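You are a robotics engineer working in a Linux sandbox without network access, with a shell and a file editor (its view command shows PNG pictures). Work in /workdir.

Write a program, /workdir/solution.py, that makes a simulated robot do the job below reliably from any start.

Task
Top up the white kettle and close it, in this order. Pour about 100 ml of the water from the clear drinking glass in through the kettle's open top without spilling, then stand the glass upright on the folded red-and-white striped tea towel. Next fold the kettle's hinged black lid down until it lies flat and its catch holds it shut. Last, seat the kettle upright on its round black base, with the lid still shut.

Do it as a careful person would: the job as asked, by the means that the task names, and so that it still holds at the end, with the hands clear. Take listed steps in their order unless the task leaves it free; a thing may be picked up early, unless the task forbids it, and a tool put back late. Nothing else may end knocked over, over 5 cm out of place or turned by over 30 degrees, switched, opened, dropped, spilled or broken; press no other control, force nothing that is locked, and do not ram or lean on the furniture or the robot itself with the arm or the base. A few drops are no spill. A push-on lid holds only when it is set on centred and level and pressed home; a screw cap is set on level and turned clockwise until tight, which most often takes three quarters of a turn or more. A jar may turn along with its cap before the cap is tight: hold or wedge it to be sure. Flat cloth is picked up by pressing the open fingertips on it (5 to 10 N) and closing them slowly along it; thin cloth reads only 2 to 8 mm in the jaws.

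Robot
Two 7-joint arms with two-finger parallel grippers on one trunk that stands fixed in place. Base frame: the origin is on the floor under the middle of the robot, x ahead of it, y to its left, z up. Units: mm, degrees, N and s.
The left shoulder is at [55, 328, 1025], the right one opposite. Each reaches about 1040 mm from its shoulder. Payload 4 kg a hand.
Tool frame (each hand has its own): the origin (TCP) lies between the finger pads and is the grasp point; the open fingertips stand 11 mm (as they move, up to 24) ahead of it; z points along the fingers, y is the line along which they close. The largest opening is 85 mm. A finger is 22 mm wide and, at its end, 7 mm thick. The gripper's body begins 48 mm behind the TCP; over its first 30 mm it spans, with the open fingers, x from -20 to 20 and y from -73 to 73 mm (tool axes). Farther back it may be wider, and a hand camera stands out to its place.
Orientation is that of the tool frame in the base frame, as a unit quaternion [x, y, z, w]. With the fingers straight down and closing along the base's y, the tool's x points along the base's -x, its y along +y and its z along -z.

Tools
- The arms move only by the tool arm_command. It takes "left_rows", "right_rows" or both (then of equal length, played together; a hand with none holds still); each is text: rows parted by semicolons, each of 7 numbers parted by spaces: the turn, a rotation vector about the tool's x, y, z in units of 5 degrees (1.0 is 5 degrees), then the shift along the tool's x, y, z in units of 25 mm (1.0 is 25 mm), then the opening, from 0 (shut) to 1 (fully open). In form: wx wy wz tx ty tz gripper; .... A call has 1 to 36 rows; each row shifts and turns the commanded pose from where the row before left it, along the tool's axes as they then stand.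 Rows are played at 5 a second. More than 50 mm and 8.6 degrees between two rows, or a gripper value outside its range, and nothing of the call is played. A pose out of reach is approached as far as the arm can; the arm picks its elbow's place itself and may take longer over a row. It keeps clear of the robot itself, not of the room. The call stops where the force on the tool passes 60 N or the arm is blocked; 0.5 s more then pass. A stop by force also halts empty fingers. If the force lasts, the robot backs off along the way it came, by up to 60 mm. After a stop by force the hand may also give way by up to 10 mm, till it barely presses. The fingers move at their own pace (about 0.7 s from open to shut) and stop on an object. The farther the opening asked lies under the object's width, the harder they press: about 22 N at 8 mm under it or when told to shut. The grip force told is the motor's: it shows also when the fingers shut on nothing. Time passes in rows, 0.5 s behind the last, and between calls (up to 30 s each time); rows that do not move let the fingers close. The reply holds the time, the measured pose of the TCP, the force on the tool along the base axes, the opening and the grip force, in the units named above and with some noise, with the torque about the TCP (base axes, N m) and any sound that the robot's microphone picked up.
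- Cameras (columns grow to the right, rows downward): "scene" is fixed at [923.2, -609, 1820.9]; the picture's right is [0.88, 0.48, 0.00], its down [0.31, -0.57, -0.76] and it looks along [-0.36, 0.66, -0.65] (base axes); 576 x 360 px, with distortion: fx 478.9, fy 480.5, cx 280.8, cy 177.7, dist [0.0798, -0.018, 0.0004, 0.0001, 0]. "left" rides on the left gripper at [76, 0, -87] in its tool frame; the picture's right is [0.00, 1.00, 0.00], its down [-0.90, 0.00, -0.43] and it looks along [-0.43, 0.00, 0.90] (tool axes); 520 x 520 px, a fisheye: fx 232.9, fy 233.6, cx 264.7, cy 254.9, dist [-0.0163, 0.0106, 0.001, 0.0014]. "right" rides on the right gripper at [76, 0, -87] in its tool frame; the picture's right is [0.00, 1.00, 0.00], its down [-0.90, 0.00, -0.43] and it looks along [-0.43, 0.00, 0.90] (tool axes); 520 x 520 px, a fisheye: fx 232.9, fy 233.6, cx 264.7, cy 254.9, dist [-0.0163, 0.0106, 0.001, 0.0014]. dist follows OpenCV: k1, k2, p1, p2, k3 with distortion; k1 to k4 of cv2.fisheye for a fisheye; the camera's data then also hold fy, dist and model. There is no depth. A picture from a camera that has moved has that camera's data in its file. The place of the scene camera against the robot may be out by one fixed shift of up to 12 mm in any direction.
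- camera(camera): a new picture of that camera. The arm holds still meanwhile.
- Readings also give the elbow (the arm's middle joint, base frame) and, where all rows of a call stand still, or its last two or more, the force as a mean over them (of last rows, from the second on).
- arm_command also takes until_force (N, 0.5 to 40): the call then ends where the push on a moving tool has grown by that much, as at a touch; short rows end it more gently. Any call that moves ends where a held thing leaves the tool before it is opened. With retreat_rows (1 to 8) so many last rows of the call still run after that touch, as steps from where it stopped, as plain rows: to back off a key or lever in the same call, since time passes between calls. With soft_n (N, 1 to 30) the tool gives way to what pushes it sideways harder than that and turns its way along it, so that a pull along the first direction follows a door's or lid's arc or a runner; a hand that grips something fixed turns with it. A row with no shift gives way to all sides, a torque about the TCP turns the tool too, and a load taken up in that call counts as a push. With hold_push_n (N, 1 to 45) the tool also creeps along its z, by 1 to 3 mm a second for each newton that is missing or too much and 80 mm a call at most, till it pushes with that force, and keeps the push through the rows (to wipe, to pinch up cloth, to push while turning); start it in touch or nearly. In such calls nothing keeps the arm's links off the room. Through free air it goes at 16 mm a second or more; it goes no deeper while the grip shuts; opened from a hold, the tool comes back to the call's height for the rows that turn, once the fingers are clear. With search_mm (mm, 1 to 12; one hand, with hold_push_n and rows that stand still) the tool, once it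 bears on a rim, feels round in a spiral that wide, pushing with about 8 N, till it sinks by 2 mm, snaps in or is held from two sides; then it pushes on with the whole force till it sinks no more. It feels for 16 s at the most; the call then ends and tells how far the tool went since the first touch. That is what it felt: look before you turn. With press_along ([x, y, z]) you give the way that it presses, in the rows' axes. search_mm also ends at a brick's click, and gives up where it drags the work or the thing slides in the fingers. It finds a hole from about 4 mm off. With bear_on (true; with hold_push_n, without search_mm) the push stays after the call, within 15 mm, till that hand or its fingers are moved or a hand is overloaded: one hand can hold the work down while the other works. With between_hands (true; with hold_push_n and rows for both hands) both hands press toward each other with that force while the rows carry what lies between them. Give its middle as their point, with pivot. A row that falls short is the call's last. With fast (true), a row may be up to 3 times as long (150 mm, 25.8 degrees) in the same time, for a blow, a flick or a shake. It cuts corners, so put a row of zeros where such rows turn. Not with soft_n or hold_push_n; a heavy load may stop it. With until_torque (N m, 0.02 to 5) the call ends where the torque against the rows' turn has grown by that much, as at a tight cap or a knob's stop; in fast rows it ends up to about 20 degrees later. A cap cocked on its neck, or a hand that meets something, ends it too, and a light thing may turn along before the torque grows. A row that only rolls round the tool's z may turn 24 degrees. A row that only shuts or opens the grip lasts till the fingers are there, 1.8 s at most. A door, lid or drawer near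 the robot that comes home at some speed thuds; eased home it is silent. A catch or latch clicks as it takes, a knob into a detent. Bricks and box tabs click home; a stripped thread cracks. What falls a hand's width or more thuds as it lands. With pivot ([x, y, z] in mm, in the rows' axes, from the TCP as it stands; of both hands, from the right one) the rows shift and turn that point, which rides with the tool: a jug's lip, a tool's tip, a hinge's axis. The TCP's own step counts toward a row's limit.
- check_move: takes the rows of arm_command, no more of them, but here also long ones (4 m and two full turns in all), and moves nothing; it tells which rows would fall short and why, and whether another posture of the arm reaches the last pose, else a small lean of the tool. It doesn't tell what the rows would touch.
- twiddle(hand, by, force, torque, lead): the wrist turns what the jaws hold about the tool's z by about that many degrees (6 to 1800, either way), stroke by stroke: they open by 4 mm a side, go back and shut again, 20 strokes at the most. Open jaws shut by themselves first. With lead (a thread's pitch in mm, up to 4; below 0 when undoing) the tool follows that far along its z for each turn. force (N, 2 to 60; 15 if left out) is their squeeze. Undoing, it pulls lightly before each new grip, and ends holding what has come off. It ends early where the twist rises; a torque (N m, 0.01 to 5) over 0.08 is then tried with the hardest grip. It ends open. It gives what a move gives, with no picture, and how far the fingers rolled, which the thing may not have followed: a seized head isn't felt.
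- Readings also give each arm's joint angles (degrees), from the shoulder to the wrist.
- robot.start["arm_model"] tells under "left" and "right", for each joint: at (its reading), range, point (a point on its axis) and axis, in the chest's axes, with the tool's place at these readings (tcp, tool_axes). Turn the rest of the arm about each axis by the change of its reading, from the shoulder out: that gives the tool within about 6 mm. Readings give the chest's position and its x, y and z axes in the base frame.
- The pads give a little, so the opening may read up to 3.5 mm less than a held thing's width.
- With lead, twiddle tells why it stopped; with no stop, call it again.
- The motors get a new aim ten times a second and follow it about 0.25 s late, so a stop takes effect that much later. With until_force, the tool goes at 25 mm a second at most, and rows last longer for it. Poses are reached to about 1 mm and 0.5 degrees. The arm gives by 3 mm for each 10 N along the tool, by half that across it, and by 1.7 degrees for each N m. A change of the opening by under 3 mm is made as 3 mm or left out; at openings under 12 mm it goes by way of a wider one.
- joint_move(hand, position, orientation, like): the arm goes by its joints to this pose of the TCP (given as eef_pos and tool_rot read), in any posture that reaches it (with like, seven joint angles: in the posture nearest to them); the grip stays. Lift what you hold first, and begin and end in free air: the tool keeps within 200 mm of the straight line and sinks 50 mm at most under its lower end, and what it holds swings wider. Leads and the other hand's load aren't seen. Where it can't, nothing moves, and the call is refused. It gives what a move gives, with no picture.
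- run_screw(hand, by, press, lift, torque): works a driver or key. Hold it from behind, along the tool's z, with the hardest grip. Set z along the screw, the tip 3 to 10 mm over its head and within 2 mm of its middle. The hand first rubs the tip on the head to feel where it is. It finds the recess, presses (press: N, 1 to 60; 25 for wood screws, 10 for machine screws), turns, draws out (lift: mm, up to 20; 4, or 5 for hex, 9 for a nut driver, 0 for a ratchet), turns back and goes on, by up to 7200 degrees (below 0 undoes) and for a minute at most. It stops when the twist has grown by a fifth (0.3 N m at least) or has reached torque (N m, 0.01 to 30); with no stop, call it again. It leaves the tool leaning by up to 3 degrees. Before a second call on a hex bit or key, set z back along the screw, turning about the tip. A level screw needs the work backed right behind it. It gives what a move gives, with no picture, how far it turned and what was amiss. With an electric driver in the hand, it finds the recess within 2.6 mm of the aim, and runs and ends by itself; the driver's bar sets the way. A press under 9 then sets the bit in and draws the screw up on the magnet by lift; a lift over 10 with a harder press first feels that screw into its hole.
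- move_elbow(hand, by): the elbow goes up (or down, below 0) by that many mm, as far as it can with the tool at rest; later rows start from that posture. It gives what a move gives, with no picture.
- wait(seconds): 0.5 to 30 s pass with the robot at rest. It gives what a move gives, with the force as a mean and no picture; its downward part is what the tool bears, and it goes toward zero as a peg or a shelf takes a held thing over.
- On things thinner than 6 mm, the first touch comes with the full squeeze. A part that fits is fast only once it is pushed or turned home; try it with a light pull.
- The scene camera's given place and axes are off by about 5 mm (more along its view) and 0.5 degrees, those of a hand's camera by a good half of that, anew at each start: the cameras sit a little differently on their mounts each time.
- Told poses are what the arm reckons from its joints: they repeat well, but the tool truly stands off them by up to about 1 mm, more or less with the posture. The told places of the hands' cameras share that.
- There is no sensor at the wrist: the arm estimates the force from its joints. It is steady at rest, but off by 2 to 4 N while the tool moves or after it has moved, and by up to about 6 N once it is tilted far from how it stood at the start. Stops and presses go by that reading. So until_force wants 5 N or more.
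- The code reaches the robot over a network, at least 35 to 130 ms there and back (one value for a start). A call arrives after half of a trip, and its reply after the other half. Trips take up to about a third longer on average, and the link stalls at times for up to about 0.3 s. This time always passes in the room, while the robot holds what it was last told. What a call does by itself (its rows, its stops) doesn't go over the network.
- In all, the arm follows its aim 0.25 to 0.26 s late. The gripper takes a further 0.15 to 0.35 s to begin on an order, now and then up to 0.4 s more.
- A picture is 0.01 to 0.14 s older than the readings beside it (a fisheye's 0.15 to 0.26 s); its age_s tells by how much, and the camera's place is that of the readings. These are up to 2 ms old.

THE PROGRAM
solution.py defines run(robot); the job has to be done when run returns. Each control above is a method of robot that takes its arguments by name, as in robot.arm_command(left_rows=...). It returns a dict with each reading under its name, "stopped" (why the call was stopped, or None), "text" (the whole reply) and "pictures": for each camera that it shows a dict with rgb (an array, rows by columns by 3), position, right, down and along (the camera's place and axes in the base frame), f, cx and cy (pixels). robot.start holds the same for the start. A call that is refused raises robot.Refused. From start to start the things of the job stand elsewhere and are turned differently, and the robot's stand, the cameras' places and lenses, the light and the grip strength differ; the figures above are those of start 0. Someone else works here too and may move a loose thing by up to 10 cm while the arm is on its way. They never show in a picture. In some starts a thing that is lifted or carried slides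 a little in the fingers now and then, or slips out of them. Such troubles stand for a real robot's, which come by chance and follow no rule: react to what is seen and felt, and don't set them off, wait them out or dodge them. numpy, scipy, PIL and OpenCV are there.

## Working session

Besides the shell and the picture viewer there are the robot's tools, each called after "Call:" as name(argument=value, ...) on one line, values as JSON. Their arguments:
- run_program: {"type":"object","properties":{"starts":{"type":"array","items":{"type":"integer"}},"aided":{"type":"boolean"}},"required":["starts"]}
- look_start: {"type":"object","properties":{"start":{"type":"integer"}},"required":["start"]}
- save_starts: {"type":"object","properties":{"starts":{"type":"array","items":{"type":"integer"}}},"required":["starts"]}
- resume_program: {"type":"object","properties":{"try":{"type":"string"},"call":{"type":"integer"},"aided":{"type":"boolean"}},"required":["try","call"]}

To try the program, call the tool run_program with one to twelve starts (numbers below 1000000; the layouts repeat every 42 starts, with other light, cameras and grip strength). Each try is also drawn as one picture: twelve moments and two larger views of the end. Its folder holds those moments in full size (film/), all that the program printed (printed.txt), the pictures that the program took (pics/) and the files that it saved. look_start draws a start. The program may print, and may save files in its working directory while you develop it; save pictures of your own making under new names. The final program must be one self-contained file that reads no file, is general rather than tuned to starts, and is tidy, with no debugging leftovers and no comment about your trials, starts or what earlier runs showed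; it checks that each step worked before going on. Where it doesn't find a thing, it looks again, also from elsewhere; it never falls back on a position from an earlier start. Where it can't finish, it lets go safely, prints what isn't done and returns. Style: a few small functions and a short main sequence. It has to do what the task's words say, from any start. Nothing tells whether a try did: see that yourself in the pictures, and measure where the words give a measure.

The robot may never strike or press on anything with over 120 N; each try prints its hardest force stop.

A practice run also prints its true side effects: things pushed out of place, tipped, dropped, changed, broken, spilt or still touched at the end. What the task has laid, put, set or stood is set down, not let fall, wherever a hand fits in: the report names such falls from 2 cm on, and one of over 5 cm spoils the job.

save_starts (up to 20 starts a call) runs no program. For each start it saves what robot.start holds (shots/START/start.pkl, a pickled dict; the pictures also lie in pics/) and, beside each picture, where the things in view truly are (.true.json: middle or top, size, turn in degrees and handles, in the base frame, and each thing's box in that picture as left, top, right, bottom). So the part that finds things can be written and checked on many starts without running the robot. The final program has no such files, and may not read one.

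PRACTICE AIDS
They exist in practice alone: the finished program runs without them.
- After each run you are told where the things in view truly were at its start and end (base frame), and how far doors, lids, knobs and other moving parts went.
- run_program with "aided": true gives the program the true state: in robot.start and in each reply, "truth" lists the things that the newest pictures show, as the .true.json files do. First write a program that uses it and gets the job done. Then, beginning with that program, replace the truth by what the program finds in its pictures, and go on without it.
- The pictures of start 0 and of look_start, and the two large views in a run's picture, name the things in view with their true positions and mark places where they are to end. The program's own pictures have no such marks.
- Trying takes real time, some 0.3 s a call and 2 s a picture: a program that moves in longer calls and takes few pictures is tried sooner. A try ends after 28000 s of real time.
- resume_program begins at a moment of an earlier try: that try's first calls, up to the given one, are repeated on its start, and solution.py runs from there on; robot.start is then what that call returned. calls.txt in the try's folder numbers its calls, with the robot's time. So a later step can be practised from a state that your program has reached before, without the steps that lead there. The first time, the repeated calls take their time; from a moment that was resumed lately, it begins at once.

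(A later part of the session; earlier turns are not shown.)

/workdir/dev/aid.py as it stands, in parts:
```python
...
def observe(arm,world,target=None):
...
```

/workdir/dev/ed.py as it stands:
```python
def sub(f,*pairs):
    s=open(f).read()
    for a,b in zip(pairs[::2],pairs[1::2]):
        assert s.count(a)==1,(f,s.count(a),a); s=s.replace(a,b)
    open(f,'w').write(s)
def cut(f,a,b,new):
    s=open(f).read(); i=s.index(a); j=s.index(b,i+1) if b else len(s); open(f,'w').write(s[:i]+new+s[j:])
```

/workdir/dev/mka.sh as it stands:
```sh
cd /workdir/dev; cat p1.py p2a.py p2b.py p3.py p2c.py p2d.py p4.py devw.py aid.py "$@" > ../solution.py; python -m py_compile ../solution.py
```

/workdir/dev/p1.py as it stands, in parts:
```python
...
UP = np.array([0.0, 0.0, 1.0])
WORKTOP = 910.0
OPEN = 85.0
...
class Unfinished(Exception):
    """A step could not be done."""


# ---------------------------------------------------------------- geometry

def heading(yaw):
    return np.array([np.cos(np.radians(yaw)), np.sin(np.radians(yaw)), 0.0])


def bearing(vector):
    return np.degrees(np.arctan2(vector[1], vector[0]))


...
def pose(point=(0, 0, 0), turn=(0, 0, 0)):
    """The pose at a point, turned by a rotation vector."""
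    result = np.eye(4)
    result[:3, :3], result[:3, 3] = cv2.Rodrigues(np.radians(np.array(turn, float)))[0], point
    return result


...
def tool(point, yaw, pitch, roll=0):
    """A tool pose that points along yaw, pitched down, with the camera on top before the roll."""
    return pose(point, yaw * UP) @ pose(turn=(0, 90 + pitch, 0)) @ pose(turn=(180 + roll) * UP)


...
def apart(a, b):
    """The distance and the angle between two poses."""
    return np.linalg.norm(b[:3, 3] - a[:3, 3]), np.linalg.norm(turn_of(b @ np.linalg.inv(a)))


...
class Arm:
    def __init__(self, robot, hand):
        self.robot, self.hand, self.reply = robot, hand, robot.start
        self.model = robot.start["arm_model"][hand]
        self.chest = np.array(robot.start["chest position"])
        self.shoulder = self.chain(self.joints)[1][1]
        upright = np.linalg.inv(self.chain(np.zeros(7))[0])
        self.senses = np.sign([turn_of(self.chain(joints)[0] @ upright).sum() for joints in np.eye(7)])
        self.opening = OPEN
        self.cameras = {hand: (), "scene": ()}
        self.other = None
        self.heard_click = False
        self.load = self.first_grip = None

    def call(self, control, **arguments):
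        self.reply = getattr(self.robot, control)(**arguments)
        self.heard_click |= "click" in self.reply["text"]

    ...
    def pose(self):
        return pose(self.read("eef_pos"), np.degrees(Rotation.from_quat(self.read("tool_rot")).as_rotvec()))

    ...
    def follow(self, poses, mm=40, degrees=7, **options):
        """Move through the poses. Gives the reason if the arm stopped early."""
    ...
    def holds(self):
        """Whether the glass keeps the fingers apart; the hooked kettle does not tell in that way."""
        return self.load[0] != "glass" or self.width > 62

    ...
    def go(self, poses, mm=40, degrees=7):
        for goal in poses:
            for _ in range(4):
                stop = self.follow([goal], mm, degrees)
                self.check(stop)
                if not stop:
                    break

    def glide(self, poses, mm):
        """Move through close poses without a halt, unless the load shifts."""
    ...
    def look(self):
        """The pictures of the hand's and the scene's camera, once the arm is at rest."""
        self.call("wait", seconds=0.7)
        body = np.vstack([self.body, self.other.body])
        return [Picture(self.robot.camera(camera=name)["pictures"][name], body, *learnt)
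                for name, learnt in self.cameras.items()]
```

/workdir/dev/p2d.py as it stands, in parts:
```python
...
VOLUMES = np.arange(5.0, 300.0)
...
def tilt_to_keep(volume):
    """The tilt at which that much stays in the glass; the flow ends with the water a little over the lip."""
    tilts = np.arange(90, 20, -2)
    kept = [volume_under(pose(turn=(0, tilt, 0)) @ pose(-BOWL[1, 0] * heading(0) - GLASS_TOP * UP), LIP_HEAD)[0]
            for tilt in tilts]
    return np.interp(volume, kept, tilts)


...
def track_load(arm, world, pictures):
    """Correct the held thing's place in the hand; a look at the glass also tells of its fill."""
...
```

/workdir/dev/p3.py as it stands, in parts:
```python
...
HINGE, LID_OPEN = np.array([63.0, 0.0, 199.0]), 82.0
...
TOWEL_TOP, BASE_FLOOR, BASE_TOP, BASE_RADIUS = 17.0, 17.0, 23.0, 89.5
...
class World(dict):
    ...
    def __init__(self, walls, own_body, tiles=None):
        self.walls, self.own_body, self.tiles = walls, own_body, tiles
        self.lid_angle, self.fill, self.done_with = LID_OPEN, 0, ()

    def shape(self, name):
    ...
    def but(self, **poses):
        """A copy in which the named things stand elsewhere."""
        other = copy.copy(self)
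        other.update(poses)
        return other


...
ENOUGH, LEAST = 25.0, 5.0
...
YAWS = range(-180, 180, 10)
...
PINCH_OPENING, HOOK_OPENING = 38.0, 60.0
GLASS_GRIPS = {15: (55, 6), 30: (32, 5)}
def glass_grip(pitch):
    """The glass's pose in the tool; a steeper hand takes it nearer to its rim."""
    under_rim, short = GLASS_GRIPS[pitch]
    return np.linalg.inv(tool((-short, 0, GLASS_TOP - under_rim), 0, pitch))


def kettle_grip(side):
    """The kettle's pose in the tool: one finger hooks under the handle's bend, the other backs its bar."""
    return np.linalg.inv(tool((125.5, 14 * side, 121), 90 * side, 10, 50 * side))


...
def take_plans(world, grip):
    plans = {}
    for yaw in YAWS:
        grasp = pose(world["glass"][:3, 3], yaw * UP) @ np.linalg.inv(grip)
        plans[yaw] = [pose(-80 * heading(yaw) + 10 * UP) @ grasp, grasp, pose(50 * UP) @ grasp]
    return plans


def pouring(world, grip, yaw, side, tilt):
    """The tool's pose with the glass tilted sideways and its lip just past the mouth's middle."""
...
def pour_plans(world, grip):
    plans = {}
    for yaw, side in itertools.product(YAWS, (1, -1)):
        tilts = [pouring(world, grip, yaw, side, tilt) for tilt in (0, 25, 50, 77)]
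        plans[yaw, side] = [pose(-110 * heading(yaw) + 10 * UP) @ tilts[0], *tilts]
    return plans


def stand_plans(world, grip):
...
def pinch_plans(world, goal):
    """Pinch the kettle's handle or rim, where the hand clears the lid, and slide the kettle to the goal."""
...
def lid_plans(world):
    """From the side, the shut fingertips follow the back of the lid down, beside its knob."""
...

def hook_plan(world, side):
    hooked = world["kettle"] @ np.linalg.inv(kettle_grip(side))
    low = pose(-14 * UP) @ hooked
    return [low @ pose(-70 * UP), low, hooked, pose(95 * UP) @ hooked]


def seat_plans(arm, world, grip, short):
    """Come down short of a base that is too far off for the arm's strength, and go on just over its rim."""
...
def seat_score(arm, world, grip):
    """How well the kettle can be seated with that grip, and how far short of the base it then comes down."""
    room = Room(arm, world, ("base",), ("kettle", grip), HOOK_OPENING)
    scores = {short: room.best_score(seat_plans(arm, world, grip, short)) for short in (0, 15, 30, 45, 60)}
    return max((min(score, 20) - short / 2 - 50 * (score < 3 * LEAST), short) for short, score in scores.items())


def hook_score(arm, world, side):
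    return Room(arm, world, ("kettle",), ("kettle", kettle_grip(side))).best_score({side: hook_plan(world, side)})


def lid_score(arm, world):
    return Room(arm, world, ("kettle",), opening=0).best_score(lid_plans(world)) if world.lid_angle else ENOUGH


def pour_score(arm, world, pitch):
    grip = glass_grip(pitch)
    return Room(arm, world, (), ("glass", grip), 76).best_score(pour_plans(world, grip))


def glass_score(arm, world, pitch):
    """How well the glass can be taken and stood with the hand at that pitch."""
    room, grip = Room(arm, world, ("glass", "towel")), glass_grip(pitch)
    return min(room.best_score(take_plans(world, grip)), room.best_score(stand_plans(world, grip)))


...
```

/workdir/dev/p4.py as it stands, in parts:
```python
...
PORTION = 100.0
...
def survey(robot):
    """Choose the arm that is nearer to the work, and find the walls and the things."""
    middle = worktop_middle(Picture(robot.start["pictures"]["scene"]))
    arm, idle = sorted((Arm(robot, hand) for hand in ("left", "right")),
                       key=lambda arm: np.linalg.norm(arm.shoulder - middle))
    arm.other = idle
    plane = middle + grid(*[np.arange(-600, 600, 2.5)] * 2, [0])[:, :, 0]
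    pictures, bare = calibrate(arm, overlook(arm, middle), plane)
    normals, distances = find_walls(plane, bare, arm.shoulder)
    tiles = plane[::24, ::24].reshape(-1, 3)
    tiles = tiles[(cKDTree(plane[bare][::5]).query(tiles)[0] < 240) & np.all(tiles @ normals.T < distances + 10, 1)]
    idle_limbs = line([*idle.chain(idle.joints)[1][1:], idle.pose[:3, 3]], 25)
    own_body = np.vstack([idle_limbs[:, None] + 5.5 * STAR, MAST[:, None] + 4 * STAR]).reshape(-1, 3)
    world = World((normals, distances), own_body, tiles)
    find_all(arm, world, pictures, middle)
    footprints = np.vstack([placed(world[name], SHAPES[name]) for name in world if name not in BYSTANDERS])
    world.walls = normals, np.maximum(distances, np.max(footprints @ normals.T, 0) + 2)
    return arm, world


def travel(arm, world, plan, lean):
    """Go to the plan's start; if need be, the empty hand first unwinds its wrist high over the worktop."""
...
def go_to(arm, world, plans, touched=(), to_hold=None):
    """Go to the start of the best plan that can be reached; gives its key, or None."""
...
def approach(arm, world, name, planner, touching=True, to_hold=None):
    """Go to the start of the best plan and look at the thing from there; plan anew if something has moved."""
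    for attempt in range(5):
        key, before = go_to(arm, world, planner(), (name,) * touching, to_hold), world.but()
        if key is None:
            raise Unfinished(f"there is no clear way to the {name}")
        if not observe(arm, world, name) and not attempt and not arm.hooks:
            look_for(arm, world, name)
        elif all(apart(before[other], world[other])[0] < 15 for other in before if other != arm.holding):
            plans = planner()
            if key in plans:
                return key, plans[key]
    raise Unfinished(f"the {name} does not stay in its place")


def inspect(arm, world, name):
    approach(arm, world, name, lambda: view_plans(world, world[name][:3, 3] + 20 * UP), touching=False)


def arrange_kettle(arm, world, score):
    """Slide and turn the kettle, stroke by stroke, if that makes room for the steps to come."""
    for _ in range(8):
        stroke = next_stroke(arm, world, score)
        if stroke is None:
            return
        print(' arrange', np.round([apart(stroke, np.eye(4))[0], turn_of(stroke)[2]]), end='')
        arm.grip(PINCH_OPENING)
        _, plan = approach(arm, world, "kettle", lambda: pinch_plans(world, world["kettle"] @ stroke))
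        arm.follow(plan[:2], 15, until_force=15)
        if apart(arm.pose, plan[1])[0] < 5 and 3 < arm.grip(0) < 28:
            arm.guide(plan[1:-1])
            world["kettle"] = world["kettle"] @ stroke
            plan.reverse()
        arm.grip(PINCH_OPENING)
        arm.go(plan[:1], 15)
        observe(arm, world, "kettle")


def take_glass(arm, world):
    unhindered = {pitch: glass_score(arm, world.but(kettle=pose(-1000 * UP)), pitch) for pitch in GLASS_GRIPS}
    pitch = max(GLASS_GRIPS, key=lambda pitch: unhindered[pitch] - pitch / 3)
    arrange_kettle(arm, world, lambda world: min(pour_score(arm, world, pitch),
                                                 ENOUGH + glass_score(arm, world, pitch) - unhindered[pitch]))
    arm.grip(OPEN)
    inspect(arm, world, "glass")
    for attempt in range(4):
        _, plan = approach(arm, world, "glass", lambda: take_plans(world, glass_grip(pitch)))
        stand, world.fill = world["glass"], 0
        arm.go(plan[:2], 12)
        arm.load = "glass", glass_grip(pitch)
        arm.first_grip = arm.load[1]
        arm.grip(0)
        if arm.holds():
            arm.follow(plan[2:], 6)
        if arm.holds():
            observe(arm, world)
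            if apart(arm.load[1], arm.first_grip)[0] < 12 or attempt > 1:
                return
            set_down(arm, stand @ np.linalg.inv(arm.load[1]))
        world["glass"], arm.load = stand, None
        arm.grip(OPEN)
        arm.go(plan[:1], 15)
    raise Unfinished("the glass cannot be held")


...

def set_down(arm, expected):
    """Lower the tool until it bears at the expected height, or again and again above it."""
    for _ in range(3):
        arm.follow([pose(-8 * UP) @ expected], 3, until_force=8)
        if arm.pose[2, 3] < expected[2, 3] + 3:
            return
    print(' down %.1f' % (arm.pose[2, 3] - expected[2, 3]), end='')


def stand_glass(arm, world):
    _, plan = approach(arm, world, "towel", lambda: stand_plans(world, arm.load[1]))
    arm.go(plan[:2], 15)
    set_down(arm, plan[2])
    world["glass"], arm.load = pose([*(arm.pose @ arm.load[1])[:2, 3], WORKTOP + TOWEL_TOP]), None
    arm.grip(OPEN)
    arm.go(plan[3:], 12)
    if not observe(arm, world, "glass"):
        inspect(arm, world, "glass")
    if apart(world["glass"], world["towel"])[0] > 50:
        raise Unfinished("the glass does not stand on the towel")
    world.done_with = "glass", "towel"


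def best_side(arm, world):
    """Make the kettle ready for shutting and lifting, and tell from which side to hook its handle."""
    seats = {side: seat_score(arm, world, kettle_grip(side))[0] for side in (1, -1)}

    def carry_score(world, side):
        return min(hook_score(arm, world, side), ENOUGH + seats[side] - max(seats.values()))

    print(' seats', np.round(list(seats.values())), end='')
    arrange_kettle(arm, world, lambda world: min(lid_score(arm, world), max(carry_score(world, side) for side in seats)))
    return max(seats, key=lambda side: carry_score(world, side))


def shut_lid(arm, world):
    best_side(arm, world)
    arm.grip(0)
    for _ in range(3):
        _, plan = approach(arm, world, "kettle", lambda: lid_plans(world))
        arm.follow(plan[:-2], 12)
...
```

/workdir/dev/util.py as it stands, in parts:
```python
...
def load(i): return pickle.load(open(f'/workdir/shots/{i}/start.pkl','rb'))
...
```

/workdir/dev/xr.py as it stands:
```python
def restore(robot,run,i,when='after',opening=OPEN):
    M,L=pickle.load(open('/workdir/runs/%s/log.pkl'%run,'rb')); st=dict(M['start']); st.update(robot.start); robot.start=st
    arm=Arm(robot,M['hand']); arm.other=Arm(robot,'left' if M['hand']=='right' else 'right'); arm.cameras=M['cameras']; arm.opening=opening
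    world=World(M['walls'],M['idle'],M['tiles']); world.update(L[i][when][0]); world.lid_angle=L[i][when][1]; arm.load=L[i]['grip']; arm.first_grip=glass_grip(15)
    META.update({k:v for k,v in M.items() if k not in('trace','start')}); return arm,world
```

```bash
cd /workdir/dev; python - <<'E'
from ed import *
sub('p1.py','''    """A step could not be done."""
''','''    """A step could not be done."""


class NoWay(Unfinished):
    """None of the plans for a move is clear."""
''','self.load = self.first_grip = None','self.load = self.first_grip = self.taken_from = None')
sub('p3.py','''        self.lid_angle, self.fill, self.done_with = LID_OPEN, 0, ()
''','''        self.lid_angle, self.done_with = LID_OPEN, ()
        self.fill, self.to_keep = 0, None
''','def hook_plan(','''def draw_plans(world, pull):
    """The shut fingertips press on the base's dish and draw it along."""
    plans = {}
    for yaw, pitch in itertools.product(YAWS, (35, 50)):
        press = tool(world["base"][:3, 3] + pull + BASE_FLOOR * UP, yaw, pitch) @ pose((11, 0, -21))
        plans[yaw, pitch] = [pose(shift) @ press for shift in (60 * UP, -7 * UP, pull - 7 * UP, pull + 60 * UP)]
    return plans


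def hook_plan(''')
sub('p4.py','raise Unfinished(f"there is no clear way','raise NoWay(f"there is no clear way',
'''        _, plan = approach(arm, world, "kettle", lambda: pinch_plans(world, world["kettle"] @ stroke))
''','''        try:
            _, plan = approach(arm, world, "kettle", lambda: pinch_plans(world, world["kettle"] @ stroke))
        except NoWay:
            return
''')
cut('p4.py','def take_glass(',None,'''def set_down(arm, expected):
    """Lower the tool until it bears at the expected height, or again and again above it."""
    for _ in range(3):
        arm.follow([pose(-8 * UP) @ expected], 3, until_force=8)
        if arm.pose[2, 3] < expected[2, 3] + 3:
            return
    print(' down %.1f' % (arm.pose[2, 3] - expected[2, 3]), end='')


def take_glass(arm, world):
    """Lift the glass; if it slides in the fingers as it comes up, set it down and take it anew."""
    unhindered = {pitch: glass_score(arm, world.but(kettle=pose(-1000 * UP)), pitch) for pitch in GLASS_GRIPS}
    pitch = max(GLASS_GRIPS, key=lambda pitch: unhindered[pitch] - pitch / 3)
    arrange_kettle(arm, world, lambda world: min(pour_score(arm, world, pitch),
                                                 ENOUGH + glass_score(arm, world, pitch) - unhindered[pitch]))
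    arm.grip(OPEN)
    inspect(arm, world, "glass")
    for attempt in range(4):
        _, plan = approach(arm, world, "glass", lambda: take_plans(world, glass_grip(pitch)))
        arm.go(plan[:2], 12)
        arm.load, arm.first_grip, world.fill = ("glass", glass_grip(pitch)), glass_grip(pitch), 0
        arm.taken_from = arm.pose @ arm.first_grip
        arm.grip(0)
        if arm.holds():
            arm.follow(plan[2:], 6)
        if arm.holds():
            observe(arm, world)
            if apart(arm.load[1], arm.first_grip)[0] < 12 or attempt > 1:
                return
            print(' regrasp', end='')
            set_down(arm, arm.taken_from @ np.linalg.inv(arm.load[1]))
        world["glass"], arm.load = arm.taken_from, None
        arm.grip(OPEN)
        arm.go(plan[:1], 15)
    raise Unfinished("the glass cannot be held")


def pour(arm, world):
    """Gauge the water, tilt the glass as far as keeps all but the portion, gauge again and top up if need be."""
    if not arm.load:
        take_glass(arm, world)
    (yaw, side), plan = approach(arm, world, "kettle", lambda: pour_plans(world, arm.load[1]), False)
    if arm.heard_click or not world.lid_angle:
        raise Unfinished("the kettle's lid is not open")

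    def tilt(end, step):
        start = np.degrees(np.arccos(min((arm.pose @ arm.load[1])[2, 2], 1)))
        tilts = np.linspace(start, end, 2 + int(abs(end - start) / step))[1:]
        arm.glide([pouring(world, arm.load[1], yaw, side, angle) for angle in tilts], 20)

    def gauge(*tilts):
        for angle in tilts:
            tilt(angle, 6)
            track_load(arm, world, arm.look())
        return VOLUMES[world.fill.argmax()]

    try:
        left = gauge(0, 15, 30)
        aim = world.to_keep = world.to_keep or max(left - PORTION, 15)
        for _ in range(3):
            if left < world.to_keep + 10:
                break
            print(' water %.0f' % left, end='')
            tilt(tilt_to_keep(aim), 2)
            arm.call("wait", seconds=2)
            world.fill = -np.abs(VOLUMES - world.to_keep)
            left = gauge(30, 10, 20, 30)
            print(' -> %.0f' % left, end='')
            aim -= left - world.to_keep
    finally:
        tilt(0, 6)
    arm.go(plan[:1], 20)
    if abs(left - world.to_keep) > 25:
        raise Unfinished(f"{PORTION + world.to_keep - left:.0f} ml were poured")


def stand_glass(arm, world):
    if not arm.load:
        take_glass(arm, world)
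    _, plan = approach(arm, world, "towel", lambda: stand_plans(world, arm.load[1]))
    arm.go(plan[:2], 15)
    set_down(arm, plan[2])
    world["glass"], arm.load = pose([*(arm.pose @ arm.load[1])[:2, 3], WORKTOP + TOWEL_TOP]), None
    arm.grip(OPEN)
    arm.go(plan[3:], 12)
    if not observe(arm, world, "glass"):
        inspect(arm, world, "glass")
    if apart(world["glass"], world["towel"])[0] > 55:
        raise Unfinished("the glass does not stand on the towel")
    world.done_with = "glass", "towel"


def seat_scores(arm, world):
    return {side: seat_score(arm, world, kettle_grip(side))[0] for side in (1, -1)}


def draw_base(arm, world):
    """Draw the base a little nearer, if the arm is too weak to hold the kettle over it."""
    if max(seat_scores(arm, world).values()) < 0 and apart(world["base"], world.found["base"])[0] < 10:
        pull = 35 * heading(bearing(arm.shoulder - world["base"][:3, 3]))
        print(' draw', end='')
        arm.grip(0)
        with contextlib.suppress(NoWay):
            arm.go(approach(arm, world, "base", lambda: draw_plans(world, pull))[1], 5)
            world["base"] = pose(pull) @ world["base"]
            observe(arm, world, "base")


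def best_side(arm, world):
    """Make the kettle ready for shutting and lifting, and tell from which side to hook its handle."""
    draw_base(arm, world)
    seats = seat_scores(arm, world)

    def carry_score(world, side):
        return min(hook_score(arm, world, side), ENOUGH + seats[side] - max(seats.values()))

    print(' seats', np.round(list(seats.values())), end='')
    arrange_kettle(arm, world, lambda world: min(lid_score(arm, world), max(carry_score(world, side) for side in seats)))
    return max(seats, key=lambda side: carry_score(world, side))


def shut_lid(arm, world):
    """Push the lid down until its catch clicks and it is seen to stay flat."""
    best_side(arm, world)
    arm.grip(0)
    for _ in range(3):
        _, plan = approach(arm, world, "kettle", lambda: lid_plans(world))
        arm.follow(plan[:-2], 12)
        set_down(arm, plan[-2])
        arm.go(plan[-1:])
        world.lid_angle = 0 if arm.heard_click else world.lid_angle
        observe(arm, world, "kettle")
        if arm.heard_click and not world.lid_angle:
            return
    if world.lid_angle:
        raise Unfinished("the lid does not stay shut")


def hook_kettle(arm, world, side):
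    """Hook the handle and lift the kettle; tells whether its weight is on the hand."""
    arm.grip(OPEN)
    inspect(arm, world, "kettle")
    grip = kettle_grip(side)
    _, plan = approach(arm, world, "kettle", lambda: {side: hook_plan(world, side)}, to_hold=("kettle", grip))
    arm.go(plan[:2], 12)
    arm.unloaded, arm.taken_from = arm.weight, world["kettle"]
    arm.go(plan[2:3], 5)
    arm.grip(HOOK_OPENING)
    arm.load = "kettle", grip @ pose((-5, 9 * side, 4), (side, 3, 2 * side))
    arm.go([pose(22 * UP) @ plan[2]], 4)
    print(' lift %.0f' % (arm.weight - arm.unloaded), end='')
    if arm.weight - arm.unloaded < 8:
        arm.go(plan[2:3], 4)
        return False
    arm.go(plan[3:], 6)
    observe(arm, world)
    return True


def off_centre(world):
    return np.hypot(*(world["kettle"] - world["base"])[:2, 3])


def lower_kettle(arm, world):
    """Bring the kettle down into the base; go up and down again while its cord draws the base aside."""
    short = seat_score(arm, world, arm.load[1])[1]
    print(' short', short, end='')
    yaw, plan = approach(arm, world, "base", lambda: seat_plans(arm, world, arm.load[1], short))
    arm.go(plan[:2], 6)
    for attempt in range(4):
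        if attempt:
            arm.follow([pose(14 * UP) @ arm.pose], 3)
        observe(arm, world, "base")
        if short:
            arm.follow(seat_plans(arm, world, arm.load[1], short)[yaw][2:3], 3)
            observe(arm, world, "base")
        plan = seat_plans(arm, world, arm.load[1], short)[yaw]
        arm.follow([plan[2], pose(-1 * UP) @ plan[3]], 2)
        observe(arm, world, "base")
        print(' off', (world["kettle"] - world["base"])[:3, 3], 'F%.0f' % arm.weight, end='')
        if off_centre(world) < 6:
            return


def unhook(arm, world):
    """Let the kettle stand where it is, and draw the hand out of its handle."""
    side = min((1, -1), key=lambda side: apart(kettle_grip(side), arm.load[1])[1])
    kettle = arm.pose @ arm.load[1]
    arm.follow([pose(-5 * UP) @ arm.pose], 3)
    arm.load, arm.opening = None, OPEN
    world["kettle"] = pose([*kettle[:2, 3], WORKTOP], bearing(kettle[:3, 0]) * UP)
    world["kettle"][2, 3] += BASE_FLOOR * (off_centre(world) < 40)
    away, low = hook_plan(world, side)[:2]
    arm.go([low, low, away], 6)
    observe(arm, world, "kettle")


def seat_kettle(arm, world):
    arm.grip(OPEN)
    inspect(arm, world, "base")
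    for _ in range(3):
        if hook_kettle(arm, world, best_side(arm, world)):
            lower_kettle(arm, world)
        unhook(arm, world)
        inspect(arm, world, "kettle")
        observe(arm, world, "base")
        print(' final', (world["kettle"] - world["base"])[:2, 3], end='')
        if world.lid_angle:
            shut_lid(arm, world)
        if off_centre(world) < 10:
            return
    raise Unfinished("the kettle does not sit on its base")


def let_go(arm, world):
    """Put a load back where it came from or, failing that, down where it is; then back off and look."""
    if arm.load and arm.holds():
        place = arm.pose @ arm.load[1]
        place = pose([*place[:2, 3], WORKTOP], bearing(place[:3, 0]) * UP)
        for spot in (arm.taken_from, place):
            down = spot @ np.linalg.inv(arm.load[1])
            if go_to(arm, world, {"back": [pose(60 * UP) @ down, down]}, ("base",)):
                break
        arm.follow([pose(10 * UP) @ down], 5, until_force=20)
        set_down(arm, down)
    if arm.hooks:
        return unhook(arm, world)
    if arm.load:
        world["glass"], arm.load = pose([*(arm.pose @ arm.load[1])[:2, 3], WORKTOP]), None
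    arm.grip(max(arm.opening, PINCH_OPENING) if arm.width < 50 else OPEN)
    arm.follow([pose(30 * UP) @ arm.pose @ pose(-70 * UP)], 10)
    observe(arm, world)


def attempt(step, arm, world):
    """Do a step, with a second go after trouble. Tells whether it is done."""
    for _ in range(2):
        try:
            step(arm, world)
            return True
        except (Unfinished, arm.robot.Refused) as trouble:
            print(f"Trouble: {trouble}.")
            with contextlib.suppress(Unfinished, arm.robot.Refused):
                let_go(arm, world)
    return False


STEPS = {pour: "pouring the water", stand_glass: "standing the glass on the towel",
         shut_lid: "shutting the lid", seat_kettle: "seating the kettle on its base"}


def run(robot):
    to_do = list(STEPS)
    try:
        arm, world = survey(robot)
        while to_do and attempt(to_do[0], arm, world):
            del to_do[0]
    except (Unfinished, robot.Refused) as trouble:
        print(f"Trouble: {trouble}.")
    print("Not done: " + ", ".join(STEPS[step] for step in to_do) + "." if to_do else "All done.")
''')
sub('p4.py','''    return arm, world


def travel''','''    world.found = dict(world)
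    return arm, world


def travel''')
sub('p3.py','self.lid_angle, self.done_with = LID_OPEN, ()','self.lid_angle, self.found, self.done_with = LID_OPEN, {}, ()')
sub('p4.py','arm.unloaded, arm.taken_from = arm.weight','unloaded, arm.taken_from = arm.weight','(arm.weight - arm.unloaded), end','(arm.weight - unloaded), end','if arm.weight - arm.unloaded < 8','if arm.weight - unloaded < 8')
sub('xr.py',"world.lid_angle=L[i][when][1];","world.lid_angle=L[i][when][1]; world.found=M['world'];")
E
sh mka.sh
```

```text
(no output)
```

Call:
run_program(starts=[4200,4208,4209,4211,4213,4216,4217,4218,4219,4221], aided=true)

```text
start 4200: the program ran to its end; ended at 473 s after 334 calls; force stops 0; side effects: none; picture: runs/042_start4200/film.png
truly, at the start (base frame, mm): drinking glass middle [615.0, -91.0, 956.0], turned 109.0 degrees; kettle middle [823.0, 133.0, 1008.0], turned -12.0 degrees; folded tea towel middle [562.0, 224.0, 918.0], turned 54.0 degrees; kettle lid middle [844.0, 129.0, 1166.0], turned to 81.8 degrees (shut 0.0, open 82.0); kettle base top [959.0, 317.0, 927.0], turned -64.0 degrees
truly, at the end (base frame, mm): drinking glass middle [562.0, 220.0, 973.0], turned 131.0 degrees; kettle middle [956.0, 317.0, 1029.0], turned 126.0 degrees; folded tea towel middle [562.0, 224.0, 918.0], turned 53.0 degrees; kettle lid middle [964.0, 292.0, 1130.0], turned to -0.0 degrees (shut 0.0, open 82.0); kettle base cord middle [1013.0, 253.0, 956.0]; kettle base middle [976.0, 294.0, 921.0], turned 23.0 degrees; kettle base plug middle [1088.0, 140.0, 1080.0], turned -90.0 degrees; empty condensed milk tin middle [1030.0, 30.0, 951.0], turned -180.0 degrees; top kitchen unit drawer middle [725.0, 199.0, 787.0], slid to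 0.0 (shut 0.0, open 475.0); washing-up liquid cap middle [1008.0, -69.0, 1091.0], turned -90.0 degrees; bottle of washing-up liquid middle [1008.0, -69.0, 1002.0], turned -90.0 degrees
truly, parts that move: kettle lid turns from 0 (shut) to 82 (open) degrees: 81.8 at the start, -0 to 82 on the way, -0 at the end; kettle switch turns from 0 (shut) to 14 (open) degrees: 0 at the start, 0 to 0 on the way, 0 at the end; top kitchen unit drawer slides from 0 (shut) to 475 (open) mm: 0 at the start, 0 to 0 on the way, 0 at the end; second kitchen unit drawer slides from 0 (shut) to 475 (open) mm: 0 at the start, 0 to 0 on the way, 0 at the end
l w2 unwind ERR10 gl 7 regrasp water 198 -> 95 seats [-2. 12.] arrange [60.  0.] arrange [ 0. 45.] unwind arrange [ 0. 23.] arrange [ 0. 15.] [221 click] seats [-2. 12.] lift 16 short 15 off [-3.3  5.8 22.9] F10 off [ 3.1  3.9 23.8] F9 ERR78 ke 6/5 ERR80 ke 6/5 final [-1.1 -1.4]All done.
 END [ 7.6 -1.5] z 4.0 tilt 4 cpu40

start 4208: the program ran to its end; ended at 579 s after 417 calls; force stops 0; side effects: none; picture: runs/042_start4208/film.png
truly, at the start (base frame, mm): drinking glass middle [676.0, 146.0, 956.0], turned -49.0 degrees; kettle middle [893.0, 94.0, 1008.0], turned 7.0 degrees; folded tea towel middle [625.0, 324.0, 918.0], turned 100.0 degrees; kettle lid middle [915.0, 97.0, 1166.0], turned to 81.8 degrees (shut 0.0, open 82.0); kettle base top [1003.0, 325.0, 927.0], turned -87.0 degrees
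truly, at the end (base frame, mm): drinking glass middle [624.0, 310.0, 973.0], turned -28.0 degrees; kettle middle [952.0, 344.0, 1027.0], turned 116.0 degrees; folded tea towel middle [625.0, 324.0, 918.0], turned 100.0 degrees; kettle lid middle [959.0, 317.0, 1128.0], turned to -0.0 degrees (shut 0.0, open 82.0); kettle base middle [974.0, 313.0, 921.0], turned -13.0 degrees; kettle base cord middle [1066.0, 259.0, 960.0]; top kitchen unit drawer middle [775.0, 199.0, 787.0], slid to 0.0 (shut 0.0, open 475.0); kettle base plug middle [1138.0, 140.0, 1080.0], turned -90.0 degrees; empty condensed milk tin middle [1080.0, 30.0, 951.0], turned -180.0 degrees; washing-up liquid cap middle [1058.0, -69.0, 1091.0], turned -90.0 degrees; bottle of washing-up liquid middle [1058.0, -69.0, 1002.0], turned -90.0 degrees; second kitchen unit drawer middle [775.0, 199.0, 642.0], slid to 0.0 (shut 0.0, open 475.0)
truly, parts that move: kettle lid turns from 0 (shut) to 82 (open) degrees: 81.8 at the start, -0 to 82 on the way, -0 at the end; kettle switch turns from 0 (shut) to 14 (open) degrees: 0 at the start, 0 to 0 on the way, 0 at the end; top kitchen unit drawer slides from 0 (shut) to 475 (open) mm: 0 at the start, 0 to 0 on the way, 0 at the end; second kitchen unit drawer slides from 0 (shut) to 475 (open) mm: 0 at the start, 0 to 0 on the way, 0 at the end
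 againl w2 unwind water 180 -> 79 draw seats [-5.  5.] arrange [60. -0.] unwind arrange [60. -0.] arrange [ 0. 27.] arrange [ 0. 26.] arrange [ 0. 30.] ERR54 ke 6/0 arrange [ 0. 30.] ERR58 ke 6/3 arrange [ 0. 30.] [305 click] seats [-2.  5.] lift 14 short 15 ERR84 ke 5/2 off [-3.5  3.5 17.8] F4 ERR86 ke 6/4 ERR88 ke 6/3 final [-6.7  1.8]All done.
 END [-2.3  2.9] z 2.0 tilt 3 cpu58

start 4209: the program ran to its end; ended at 358 s after 271 calls; force stops 0; side effects: none; picture: runs/042_start4209/film.png
truly, at the start (base frame, mm): drinking glass middle [673.0, -64.0, 956.0], turned 83.0 degrees; kettle middle [679.0, 100.0, 1008.0], turned -168.0 degrees; folded tea towel middle [612.0, 430.0, 918.0], turned -6.0 degrees; kettle lid middle [658.0, 95.0, 1166.0], turned to 81.8 degrees (shut 0.0, open 82.0); kettle base top [913.0, 342.0, 927.0], turned 4.0 degrees; kettle switch middle [636.0, 189.0, 932.0], turned to 0.0 degrees (shut 0.0, open 14.0); top kitchen unit drawer middle [725.0, 249.0, 787.0], slid to 0.0 (shut 0.0, open 475.0)
truly, at the end (base frame, mm): drinking glass middle [611.0, 422.0, 973.0], turned 141.0 degrees; kettle middle [899.0, 365.0, 1027.0], turned 129.0 degrees; folded tea towel middle [612.0, 430.0, 918.0], turned -6.0 degrees; kettle lid middle [917.0, 348.0, 1128.0], turned to -0.0 degrees (shut 0.0, open 82.0); kettle base top [922.0, 335.0, 927.0], turned 10.0 degrees; kettle base cord middle [960.0, 262.0, 960.0]; kettle base middle [922.0, 335.0, 921.0], turned 100.0 degrees; top kitchen unit drawer middle [725.0, 249.0, 787.0], slid to 0.0 (shut 0.0, open 475.0); kettle base plug middle [1088.0, 190.0, 1080.0], turned -90.0 degrees; empty condensed milk tin middle [1030.0, 80.0, 951.0], turned -180.0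 degrees; washing-up liquid cap middle [1008.0, -19.0, 1091.0], turned -90.0 degrees; bottle of washing-up liquid middle [1008.0, -19.0, 1002.0], turned -90.0 degrees; second kitchen unit drawer middle [725.0, 249.0, 642.0], slid to 0.0 (shut 0.0, open 475.0)
truly, parts that move: kettle lid turns from 0 (shut) to 82 (open) degrees: 81.8 at the start, -0 to 82 on the way, -0 at the end; kettle switch turns from 0 (shut) to 14 (open) degrees: 0 at the start, 0 to 0 on the way, 0 at the end; top kitchen unit drawer slides from 0 (shut) to 475 (open) mm: 0 at the start, 0 to 0 on the way, 0 at the end; second kitchen unit drawer slides from 0 (shut) to 475 (open) mm: 0 at the start, 0 to 0 on the way, 0 at the end
l w2 arrange [  0. -38.] arrange [  0. -45.] water 146 -> 50 seats [20. 20.] [186 click] seats [20. 20.] lift 14 short 0 off [-3.   0.3 20.7] F-1 final [-2.3  3.2]All done.
 END [-2.6 -0.3] z 2.0 tilt 3 cpu27

start 4211: the program ran to its end; ended at 244 s after 177 calls; force stops 0; side effects: none; picture: runs/042_start4211/film.png
truly, at the start (base frame, mm): drinking glass middle [670.0, -66.0, 956.0], turned 63.0 degrees; kettle middle [840.0, 53.0, 1008.0], turned 97.0 degrees; folded tea towel middle [556.0, 152.0, 918.0], turned 6.0 degrees; kettle lid middle [837.0, 75.0, 1166.0], turned to 81.8 degrees (shut 0.0, open 82.0); kettle base top [880.0, 346.0, 927.0], turned 89.0 degrees
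truly, at the end (base frame, mm): drinking glass middle [557.0, 149.0, 973.0], turned 93.0 degrees; kettle middle [849.0, 53.0, 1008.0], turned 80.0 degrees; folded tea towel middle [556.0, 152.0, 918.0], turned 6.0 degrees; kettle lid middle [843.0, 25.0, 1109.0], turned to -0.0 degrees (shut 0.0, open 82.0); kettle base top [880.0, 346.0, 927.0], turned 89.0 degrees; washing-up liquid cap middle [1008.0, -69.0, 1091.0], turned -90.0 degrees; kettle switch middle [948.0, 61.0, 932.0], turned to 0.0 degrees (shut 0.0, open 14.0); bottle of washing-up liquid middle [1008.0, -69.0, 1002.0], turned -90.0 degrees; kettle base cord middle [957.0, 176.0, 968.0]; top kitchen unit drawer middle [725.0, 199.0, 787.0], slid to 0.0 (shut 0.0, open 475.0); empty condensed milk tin middle [1030.0, 30.0, 951.0], turned -180.0 degrees
truly, parts that move: kettle lid turns from 0 (shut) to 82 (open) degrees: 81.8 at the start, -0 to 81.8 on the way, -0 at the end; kettle switch turns from 0 (shut) to 14 (open) degrees: 0 at the start, 0 to 0 on the way, 0 at the end; top kitchen unit drawer slides from 0 (shut) to 475 (open) mm: 0 at the start, 0 to 0 on the way, 0 at the end; second kitchen unit drawer slides from 0 (shut) to 475 (open) mm: 0 at the start, 0 to 0 on the way, 0 at the end; tap spout turns from 0 (shut) to 60 (open) degrees: 0 at the start, 0 to 0 on the way, 0 at the end
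l w2 arrange [  0. -15.] unwind water 151 -> 51 seats [20. 20.] [135 click] seats [20. 20.]Trouble: there is no clear way to the kettle.
 seats [20. 20.]Trouble: there is no clear way to the kettle.
Not done: seating the kettle on its base.
 END [ -36.7 -325.5] z -17.0 tilt 0 cpu35

start 4213: the program ran to its end; ended at 496 s after 341 calls; force stops 0; side effects: none; picture: runs/042_start4213/film.png
truly, at the start (base frame, mm): drinking glass middle [656.0, -9.0, 956.0], turned 131.0 degrees; kettle middle [862.0, -67.0, 1008.0], turned -100.0 degrees; folded tea towel middle [606.0, 317.0, 918.0], turned 131.0 degrees; kettle lid middle [859.0, -88.0, 1166.0], turned to 81.8 degrees (shut 0.0, open 82.0); kettle base top [889.0, 242.0, 927.0], turned 120.0 degrees
truly, at the end (base frame, mm): drinking glass middle [592.0, 324.0, 973.0], turned 142.0 degrees; kettle middle [870.0, 266.0, 1024.0], turned 128.0 degrees; folded tea towel middle [606.0, 317.0, 918.0], turned 132.0 degrees; kettle lid middle [887.0, 243.0, 1125.0], turned to -0.0 degrees (shut 0.0, open 82.0); kettle base middle [889.0, 242.0, 921.0], turned -150.0 degrees; kettle base cord middle [998.0, 105.0, 958.0]; top kitchen unit drawer middle [725.0, 199.0, 787.0], slid to 0.0 (shut 0.0, open 475.0); kettle base plug middle [1088.0, 140.0, 1080.0], turned -90.0 degrees; empty condensed milk tin middle [1030.0, 30.0, 951.0], turned -180.0 degrees; washing-up liquid cap middle [1008.0, -69.0, 1091.0], turned -90.0 degrees; bottle of washing-up liquid middle [1008.0, -69.0, 1002.0], turned -90.0 degrees; second kitchen unit drawer middle [725.0, 199.0, 642.0], slid to 0.0 (shut 0.0, open 475.0)
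truly, parts that move: kettle lid turns from 0 (shut) to 82 (open) degrees: 81.8 at the start, -0 to 81.9 on the way, -0 at the end; kettle switch turns from 0 (shut) to 14 (open) degrees: 0 at the start, 0 to 0 on the way, 0 at the end; top kitchen unit drawer slides from 0 (shut) to 475 (open) mm: 0 at the start, 0 to 0 on the way, 0 at the end; second kitchen unit drawer slides from 0 (shut) to 475 (open) mm: 0 at the start, 0 to 0 on the way, 0 at the end; tap spout turns from 0 (shut) to 60 (open) degrees: 0 at the start, 0 to 0 on the way, 0 at the end; tap lever turns from 0 (shut) to 40 (open) degrees: -0 at the start, -0 to -0 on the way, -0 at the end
l w2 unwind water 163 -> 64 MOVED30 ti 25 ERR30 ti 29 seats [20. 20.] arrange [  0. -45.] arrange [  0. -45.] arrange [60. -0.] MOVED42 ti 25 arrange [  0. -45.] unwind [261 click] seats [20. 20.] lift 14 short 0 off [ 0.1 -0.1 16.5] F16 final [-2.  -6.3]All done.
 END [ 1.3 -2. ] z -1.0 tilt 0 cpu38

start 4216: the program ran to its end; ended at 302 s after 213 calls; force stops 0; side effects: none; picture: runs/042_start4216/film.png
truly, at the start (base frame, mm): drinking glass middle [595.0, 43.0, 956.0], turned -58.0 degrees; kettle middle [865.0, 145.0, 1008.0], turned -98.0 degrees; folded tea towel middle [611.0, 413.0, 918.0], turned 164.0 degrees; kettle lid middle [862.0, 123.0, 1166.0], turned to 81.8 degrees (shut 0.0, open 82.0); kettle base top [895.0, 386.0, 927.0], turned 81.0 degrees
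truly, at the end (base frame, mm): drinking glass middle [610.0, 409.0, 973.0], turned -39.0 degrees; kettle middle [893.0, 354.0, 1024.0], turned -87.0 degrees; folded tea towel middle [611.0, 413.0, 918.0], turned 164.0 degrees; kettle lid middle [892.0, 382.0, 1125.0], turned to -0.0 degrees (shut 0.0, open 82.0); kettle base top [895.0, 386.0, 927.0], turned 81.0 degrees; kettle switch middle [798.0, 325.0, 948.0], turned to 0.0 degrees (shut 0.0, open 14.0); kettle base middle [895.0, 386.0, 921.0], turned 171.0 degrees; kettle base cord middle [956.0, 227.0, 973.0]; top kitchen unit drawer middle [725.0, 249.0, 787.0], slid to 0.0 (shut 0.0, open 475.0); kettle base plug middle [1088.0, 190.0, 1080.0], turned -90.0 degrees; empty condensed milk tin middle [1030.0, 80.0, 951.0], turned -180.0 degrees; washing-up liquid cap middle [1008.0, -19.0, 1091.0], turned -90.0 degrees; bottle of washing-up liquid middle [1008.0, -19.0, 1002.0], turned -90.0 degrees; second kitchen unit drawer middle [725.0, 249.0, 642.0], slid to 0.0 (shut 0.0, open 475.0)
truly, parts that move: kettle lid turns from 0 (shut) to 82 (open) degrees: 81.8 at the start, -0 to 81.8 on the way, -0 at the end; kettle switch turns from 0 (shut) to 14 (open) degrees: 0 at the start, 0 to 0 on the way, 0 at the end; top kitchen unit drawer slides from 0 (shut) to 475 (open) mm: 0 at the start, 0 to 0 on the way, 0 at the end; second kitchen unit drawer slides from 0 (shut) to 475 (open) mm: 0 at the start, 0 to 0 on the way, 0 at the end; tap spout turns from 0 (shut) to 60 (open) degrees: 0 at the start, 0 to 0 on the way, 0 at the end
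 againl w2 ODD tin [454.9 101.7] unwind water 157 -> 61 seats [20. 20.] [137 click] ERR36 ke 5/2 seats [20. 20.] lift 15 short 0 UNSEEN46 ba ERR50 ke 5/2 off [-2.5  1.1 18.9] F13 final [-4.5 -1.5]All done.
 END [-3.7  1. ] z -1.0 tilt 0 cpu47

start 4217: the program ran to its end; ended at 304 s after 215 calls; force stops 0; side effects: none; picture: runs/042_start4217/film.png
truly, at the start (base frame, mm): drinking glass middle [445.0, -489.0, 956.0], turned -53.0 degrees; kettle middle [649.0, -579.0, 1008.0], turned 51.0 degrees; folded tea towel middle [640.0, -199.0, 918.0], turned -17.0 degrees; kettle lid middle [662.0, -562.0, 1166.0], turned to 81.8 degrees (shut 0.0, open 82.0); kettle base top [856.0, -394.0, 927.0], turned 33.0 degrees; door lever middle [8.0, 660.0, 1021.0], turned to -0.0 degrees (shut 0.0, open 40.0); kettle base cord middle [781.0, -567.0, 966.0]; kettle base middle [856.0, -394.0, 921.0], turned 123.0 degrees; kettle switch middle [739.0, -621.0, 932.0], turned to 0.0 degrees (shut 0.0, open 14.0)
truly, at the end (base frame, mm): drinking glass middle [641.0, -204.0, 973.0], turned -44.0 degrees; kettle middle [830.0, -377.0, 1024.0], turned 151.0 degrees; folded tea towel middle [640.0, -199.0, 918.0], turned -17.0 degrees; kettle lid middle [854.0, -391.0, 1125.0], turned to -0.0 degrees (shut 0.0, open 82.0); kettle base cord middle [781.0, -567.0, 966.0]; kettle base plug middle [833.0, -705.0, 1080.0], turned -135.0 degrees; kettle base middle [856.0, -394.0, 921.0], turned 123.0 degrees; empty condensed milk tin middle [714.0, -742.0, 951.0], turned 135.0 degrees; kettle switch middle [856.0, -281.0, 948.0], turned to 0.0 degrees (shut 0.0, open 14.0); door lever middle [8.0, 660.0, 1021.0], turned to -0.0 degrees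 (shut 0.0, open 40.0)
truly, parts that move: kettle lid turns from 0 (shut) to 82 (open) degrees: 81.8 at the start, -0 to 81.8 on the way, -0 at the end; door lever turns from 0 (shut) to 40 (open) degrees: -0 at the start, -0 to -0 on the way, -0 at the end; kettle switch turns from 0 (shut) to 14 (open) degrees: 0 at the start, 0 to 0 on the way, 0 at the end; tap spout turns from 0 (shut) to 60 (open) degrees: 0 at the start, 0 to 0 on the way, 0 at the end; second kitchen unit drawer slides from 0 (shut) to 475 (open) mm: 0 at the start, 0 to 0 on the way, 0 at the end
 againr w2 unwind ERR12 gl 7 water 180 -> 77 seats [20. 20.] unwind [128 click] seats [20. 20.] lift 17 short 0 off [ 0.6  0.8 17.9] F11 ERR54 ke 5/1 final [-0.7 -1.2]All done.
 END [2.9 1. ] z -1.0 tilt 0 cpu33

start 4218: the program ran to its end; ended at 303 s after 215 calls; force stops 0; side effects: none; picture: runs/042_start4218/film.png
truly, at the start (base frame, mm): drinking glass middle [518.0, -46.0, 956.0], turned 11.0 degrees; kettle middle [768.0, -11.0, 1008.0], turned -140.0 degrees; folded tea towel middle [693.0, 315.0, 918.0], turned -62.0 degrees; kettle lid middle [752.0, -26.0, 1166.0], turned to 81.8 degrees (shut 0.0, open 82.0); kettle base top [928.0, 339.0, 927.0], turned -180.0 degrees
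truly, at the end (base frame, mm): drinking glass middle [693.0, 315.0, 973.0], turned 0.0 degrees; kettle middle [920.0, 310.0, 1024.0], turned -104.0 degrees; folded tea towel middle [693.0, 315.0, 918.0], turned -62.0 degrees; kettle lid middle [928.0, 337.0, 1125.0], turned to -0.0 degrees (shut 0.0, open 82.0); kettle switch middle [821.0, 309.0, 948.0], turned to 0.0 degrees (shut 0.0, open 14.0); kettle base middle [928.0, 339.0, 921.0], turned -90.0 degrees; top kitchen unit drawer middle [725.0, 199.0, 787.0], slid to 0.0 (shut 0.0, open 475.0); kettle base cord middle [1052.0, 198.0, 942.0]; kettle base plug middle [1088.0, 140.0, 1080.0], turned -90.0 degrees; empty condensed milk tin middle [1030.0, 30.0, 951.0], turned -180.0 degrees; washing-up liquid cap middle [1008.0, -69.0, 1091.0], turned -90.0 degrees; bottle of washing-up liquid middle [1008.0, -69.0, 1002.0], turned -90.0 degrees; second kitchen unit drawer middle [725.0, 199.0, 642.0], slid to 0.0 (shut 0.0, open 475.0)
truly, parts that move: kettle lid turns from 0 (shut) to 82 (open) degrees: 81.8 at the start, -0 to 81.8 on the way, -0 at the end; kettle switch turns from 0 (shut) to 14 (open) degrees: 0 at the start, 0 to 0 on the way, 0 at the end; top kitchen unit drawer slides from 0 (shut) to 475 (open) mm: 0 at the start, 0 to 0 on the way, 0 at the end; second kitchen unit drawer slides from 0 (shut) to 475 (open) mm: 0 at the start, 0 to 0 on the way, 0 at the end; tap spout turns from 0 (shut) to 60 (open) degrees: 0 at the start, 0 to 0 on the way, 0 at the end
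l w2 unwind water 155 -> 56 seats [12. 17.] [134 click] ERR34 ke 6/0 seats [12. 17.] lift 15 short 15 off [-0.2  2.4 17.3] F12 final [-0.5  1.5]All done.
 END [-0.  3.] z -1.0 tilt 0 cpu23

start 4219: the program ran to its end; ended at 418 s after 289 calls; force stops 0; side effects: none; picture: runs/042_start4219/film.png
truly, at the start (base frame, mm): drinking glass middle [583.0, -50.0, 956.0], turned -73.0 degrees; kettle middle [862.0, 134.0, 1008.0], turned 179.0 degrees; folded tea towel middle [613.0, 432.0, 918.0], turned -84.0 degrees; kettle lid middle [840.0, 134.0, 1166.0], turned to 81.8 degrees (shut 0.0, open 82.0); kettle base top [866.0, 367.0, 927.0], turned 97.0 degrees
truly, at the end (base frame, mm): drinking glass middle [612.0, 414.0, 973.0], turned -15.0 degrees; kettle middle [855.0, 335.0, 1024.0], turned -107.0 degrees; folded tea towel middle [613.0, 432.0, 918.0], turned -84.0 degrees; kettle lid middle [864.0, 362.0, 1125.0], turned to -0.0 degrees (shut 0.0, open 82.0); kettle base top [866.0, 367.0, 927.0], turned 97.0 degrees; kettle switch middle [756.0, 341.0, 948.0], turned to 0.0 degrees (shut 0.0, open 14.0); kettle base middle [866.0, 367.0, 921.0], turned -173.0 degrees; kettle base cord middle [958.0, 207.0, 968.0]; top kitchen unit drawer middle [725.0, 249.0, 787.0], slid to 0.0 (shut 0.0, open 475.0); kettle base plug middle [1088.0, 190.0, 1080.0], turned -90.0 degrees; empty condensed milk tin middle [1030.0, 80.0, 951.0], turned -180.0 degrees; washing-up liquid cap middle [1008.0, -19.0, 1091.0], turned -90.0 degrees; bottle of washing-up liquid middle [1008.0, -19.0, 1002.0], turned -90.0 degrees; second kitchen unit drawer middle [725.0, 249.0, 642.0], slid to 0.0 (shut 0.0, open 475.0)
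truly, parts that move: kettle lid turns from 0 (shut) to 82 (open) degrees: 81.8 at the start, -0 to 81.9 on the way, -0 at the end; kettle switch turns from 0 (shut) to 14 (open) degrees: 0 at the start, 0 to 0 on the way, 0 at the end; top kitchen unit drawer slides from 0 (shut) to 475 (open) mm: 0 at the start, 0 to 0 on the way, 0 at the end; tap spout turns from 0 (shut) to 60 (open) degrees: 0 at the start, 0 to 0 on the way, 0 at the end; second kitchen unit drawer slides from 0 (shut) to 475 (open) mm: 0 at the start, 0 to 0 on the way, 0 at the end
 againl w2 arrange [ 0. 38.] arrange [ 0. 30.] unwind ERR22 gl 6 water 168 -> 69 seats [20. 20.] [186 click] unwind seats [20. 20.] unwind lift 14 short 0 off [ 1.7 -0.4 15.8] F11 final [-2.7 -1.1]All done.
 END [-1.4 -0.4] z -1.0 tilt 0 cpu38

start 4221: the program ran to its end; ended at 459 s after 352 calls; force stops 0; side effects: none; picture: runs/042_start4221/film.png
truly, at the start (base frame, mm): drinking glass middle [684.0, -66.0, 956.0], turned -125.0 degrees; kettle middle [804.0, 105.0, 1008.0], turned 177.0 degrees; folded tea towel middle [694.0, 406.0, 918.0], turned -80.0 degrees; kettle lid middle [782.0, 106.0, 1166.0], turned to 81.8 degrees (shut 0.0, open 82.0); kettle base top [963.0, 348.0, 927.0], turned 179.0 degrees
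truly, at the end (base frame, mm): drinking glass middle [694.0, 401.0, 973.0], turned -57.0 degrees; kettle middle [947.0, 377.0, 1024.0], turned 118.0 degrees; folded tea towel middle [694.0, 406.0, 918.0], turned -80.0 degrees; kettle lid middle [959.0, 352.0, 1125.0], turned to -0.0 degrees (shut 0.0, open 82.0); kettle base middle [963.0, 348.0, 921.0], turned -91.0 degrees; top kitchen unit drawer middle [775.0, 249.0, 787.0], slid to 0.0 (shut 0.0, open 475.0); kettle base cord middle [1100.0, 218.0, 943.0]; kettle base plug middle [1138.0, 190.0, 1080.0], turned -90.0 degrees; empty condensed milk tin middle [1080.0, 80.0, 951.0], turned -180.0 degrees; washing-up liquid cap middle [1058.0, -19.0, 1091.0], turned -90.0 degrees; bottle of washing-up liquid middle [1058.0, -19.0, 1002.0], turned -90.0 degrees; second kitchen unit drawer middle [775.0, 249.0, 642.0], slid to 0.0 (shut 0.0, open 475.0)
truly, parts that move: kettle lid turns from 0 (shut) to 82 (open) degrees: 81.8 at the start, -0 to 81.9 on the way, -0 at the end; kettle switch turns from 0 (shut) to 14 (open) degrees: 0 at the start, 0 to 0 on the way, 0 at the end; top kitchen unit drawer slides from 0 (shut) to 475 (open) mm: 0 at the start, 0 to 0 on the way, 0 at the end; second kitchen unit drawer slides from 0 (shut) to 475 (open) mm: 0 at the start, 0 to 0 on the way, 0 at the end
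l w2 arrange [ 0. 30.] arrange [ 0. 30.] water 176 -> 78 seats [-2. 10.] arrange [  0. -45.] arrange [  0. -45.] arrange [  0. -15.] [258 click] seats [-2. 11.] unwind lift 13 short 15 cannot cannot cannot cannot off [ 0.2  0.1 19.6] F7 final [-2.8 -0.4]All done.
 END [-0.5 -0.1] z -1.0 tilt 0 cpu36
```

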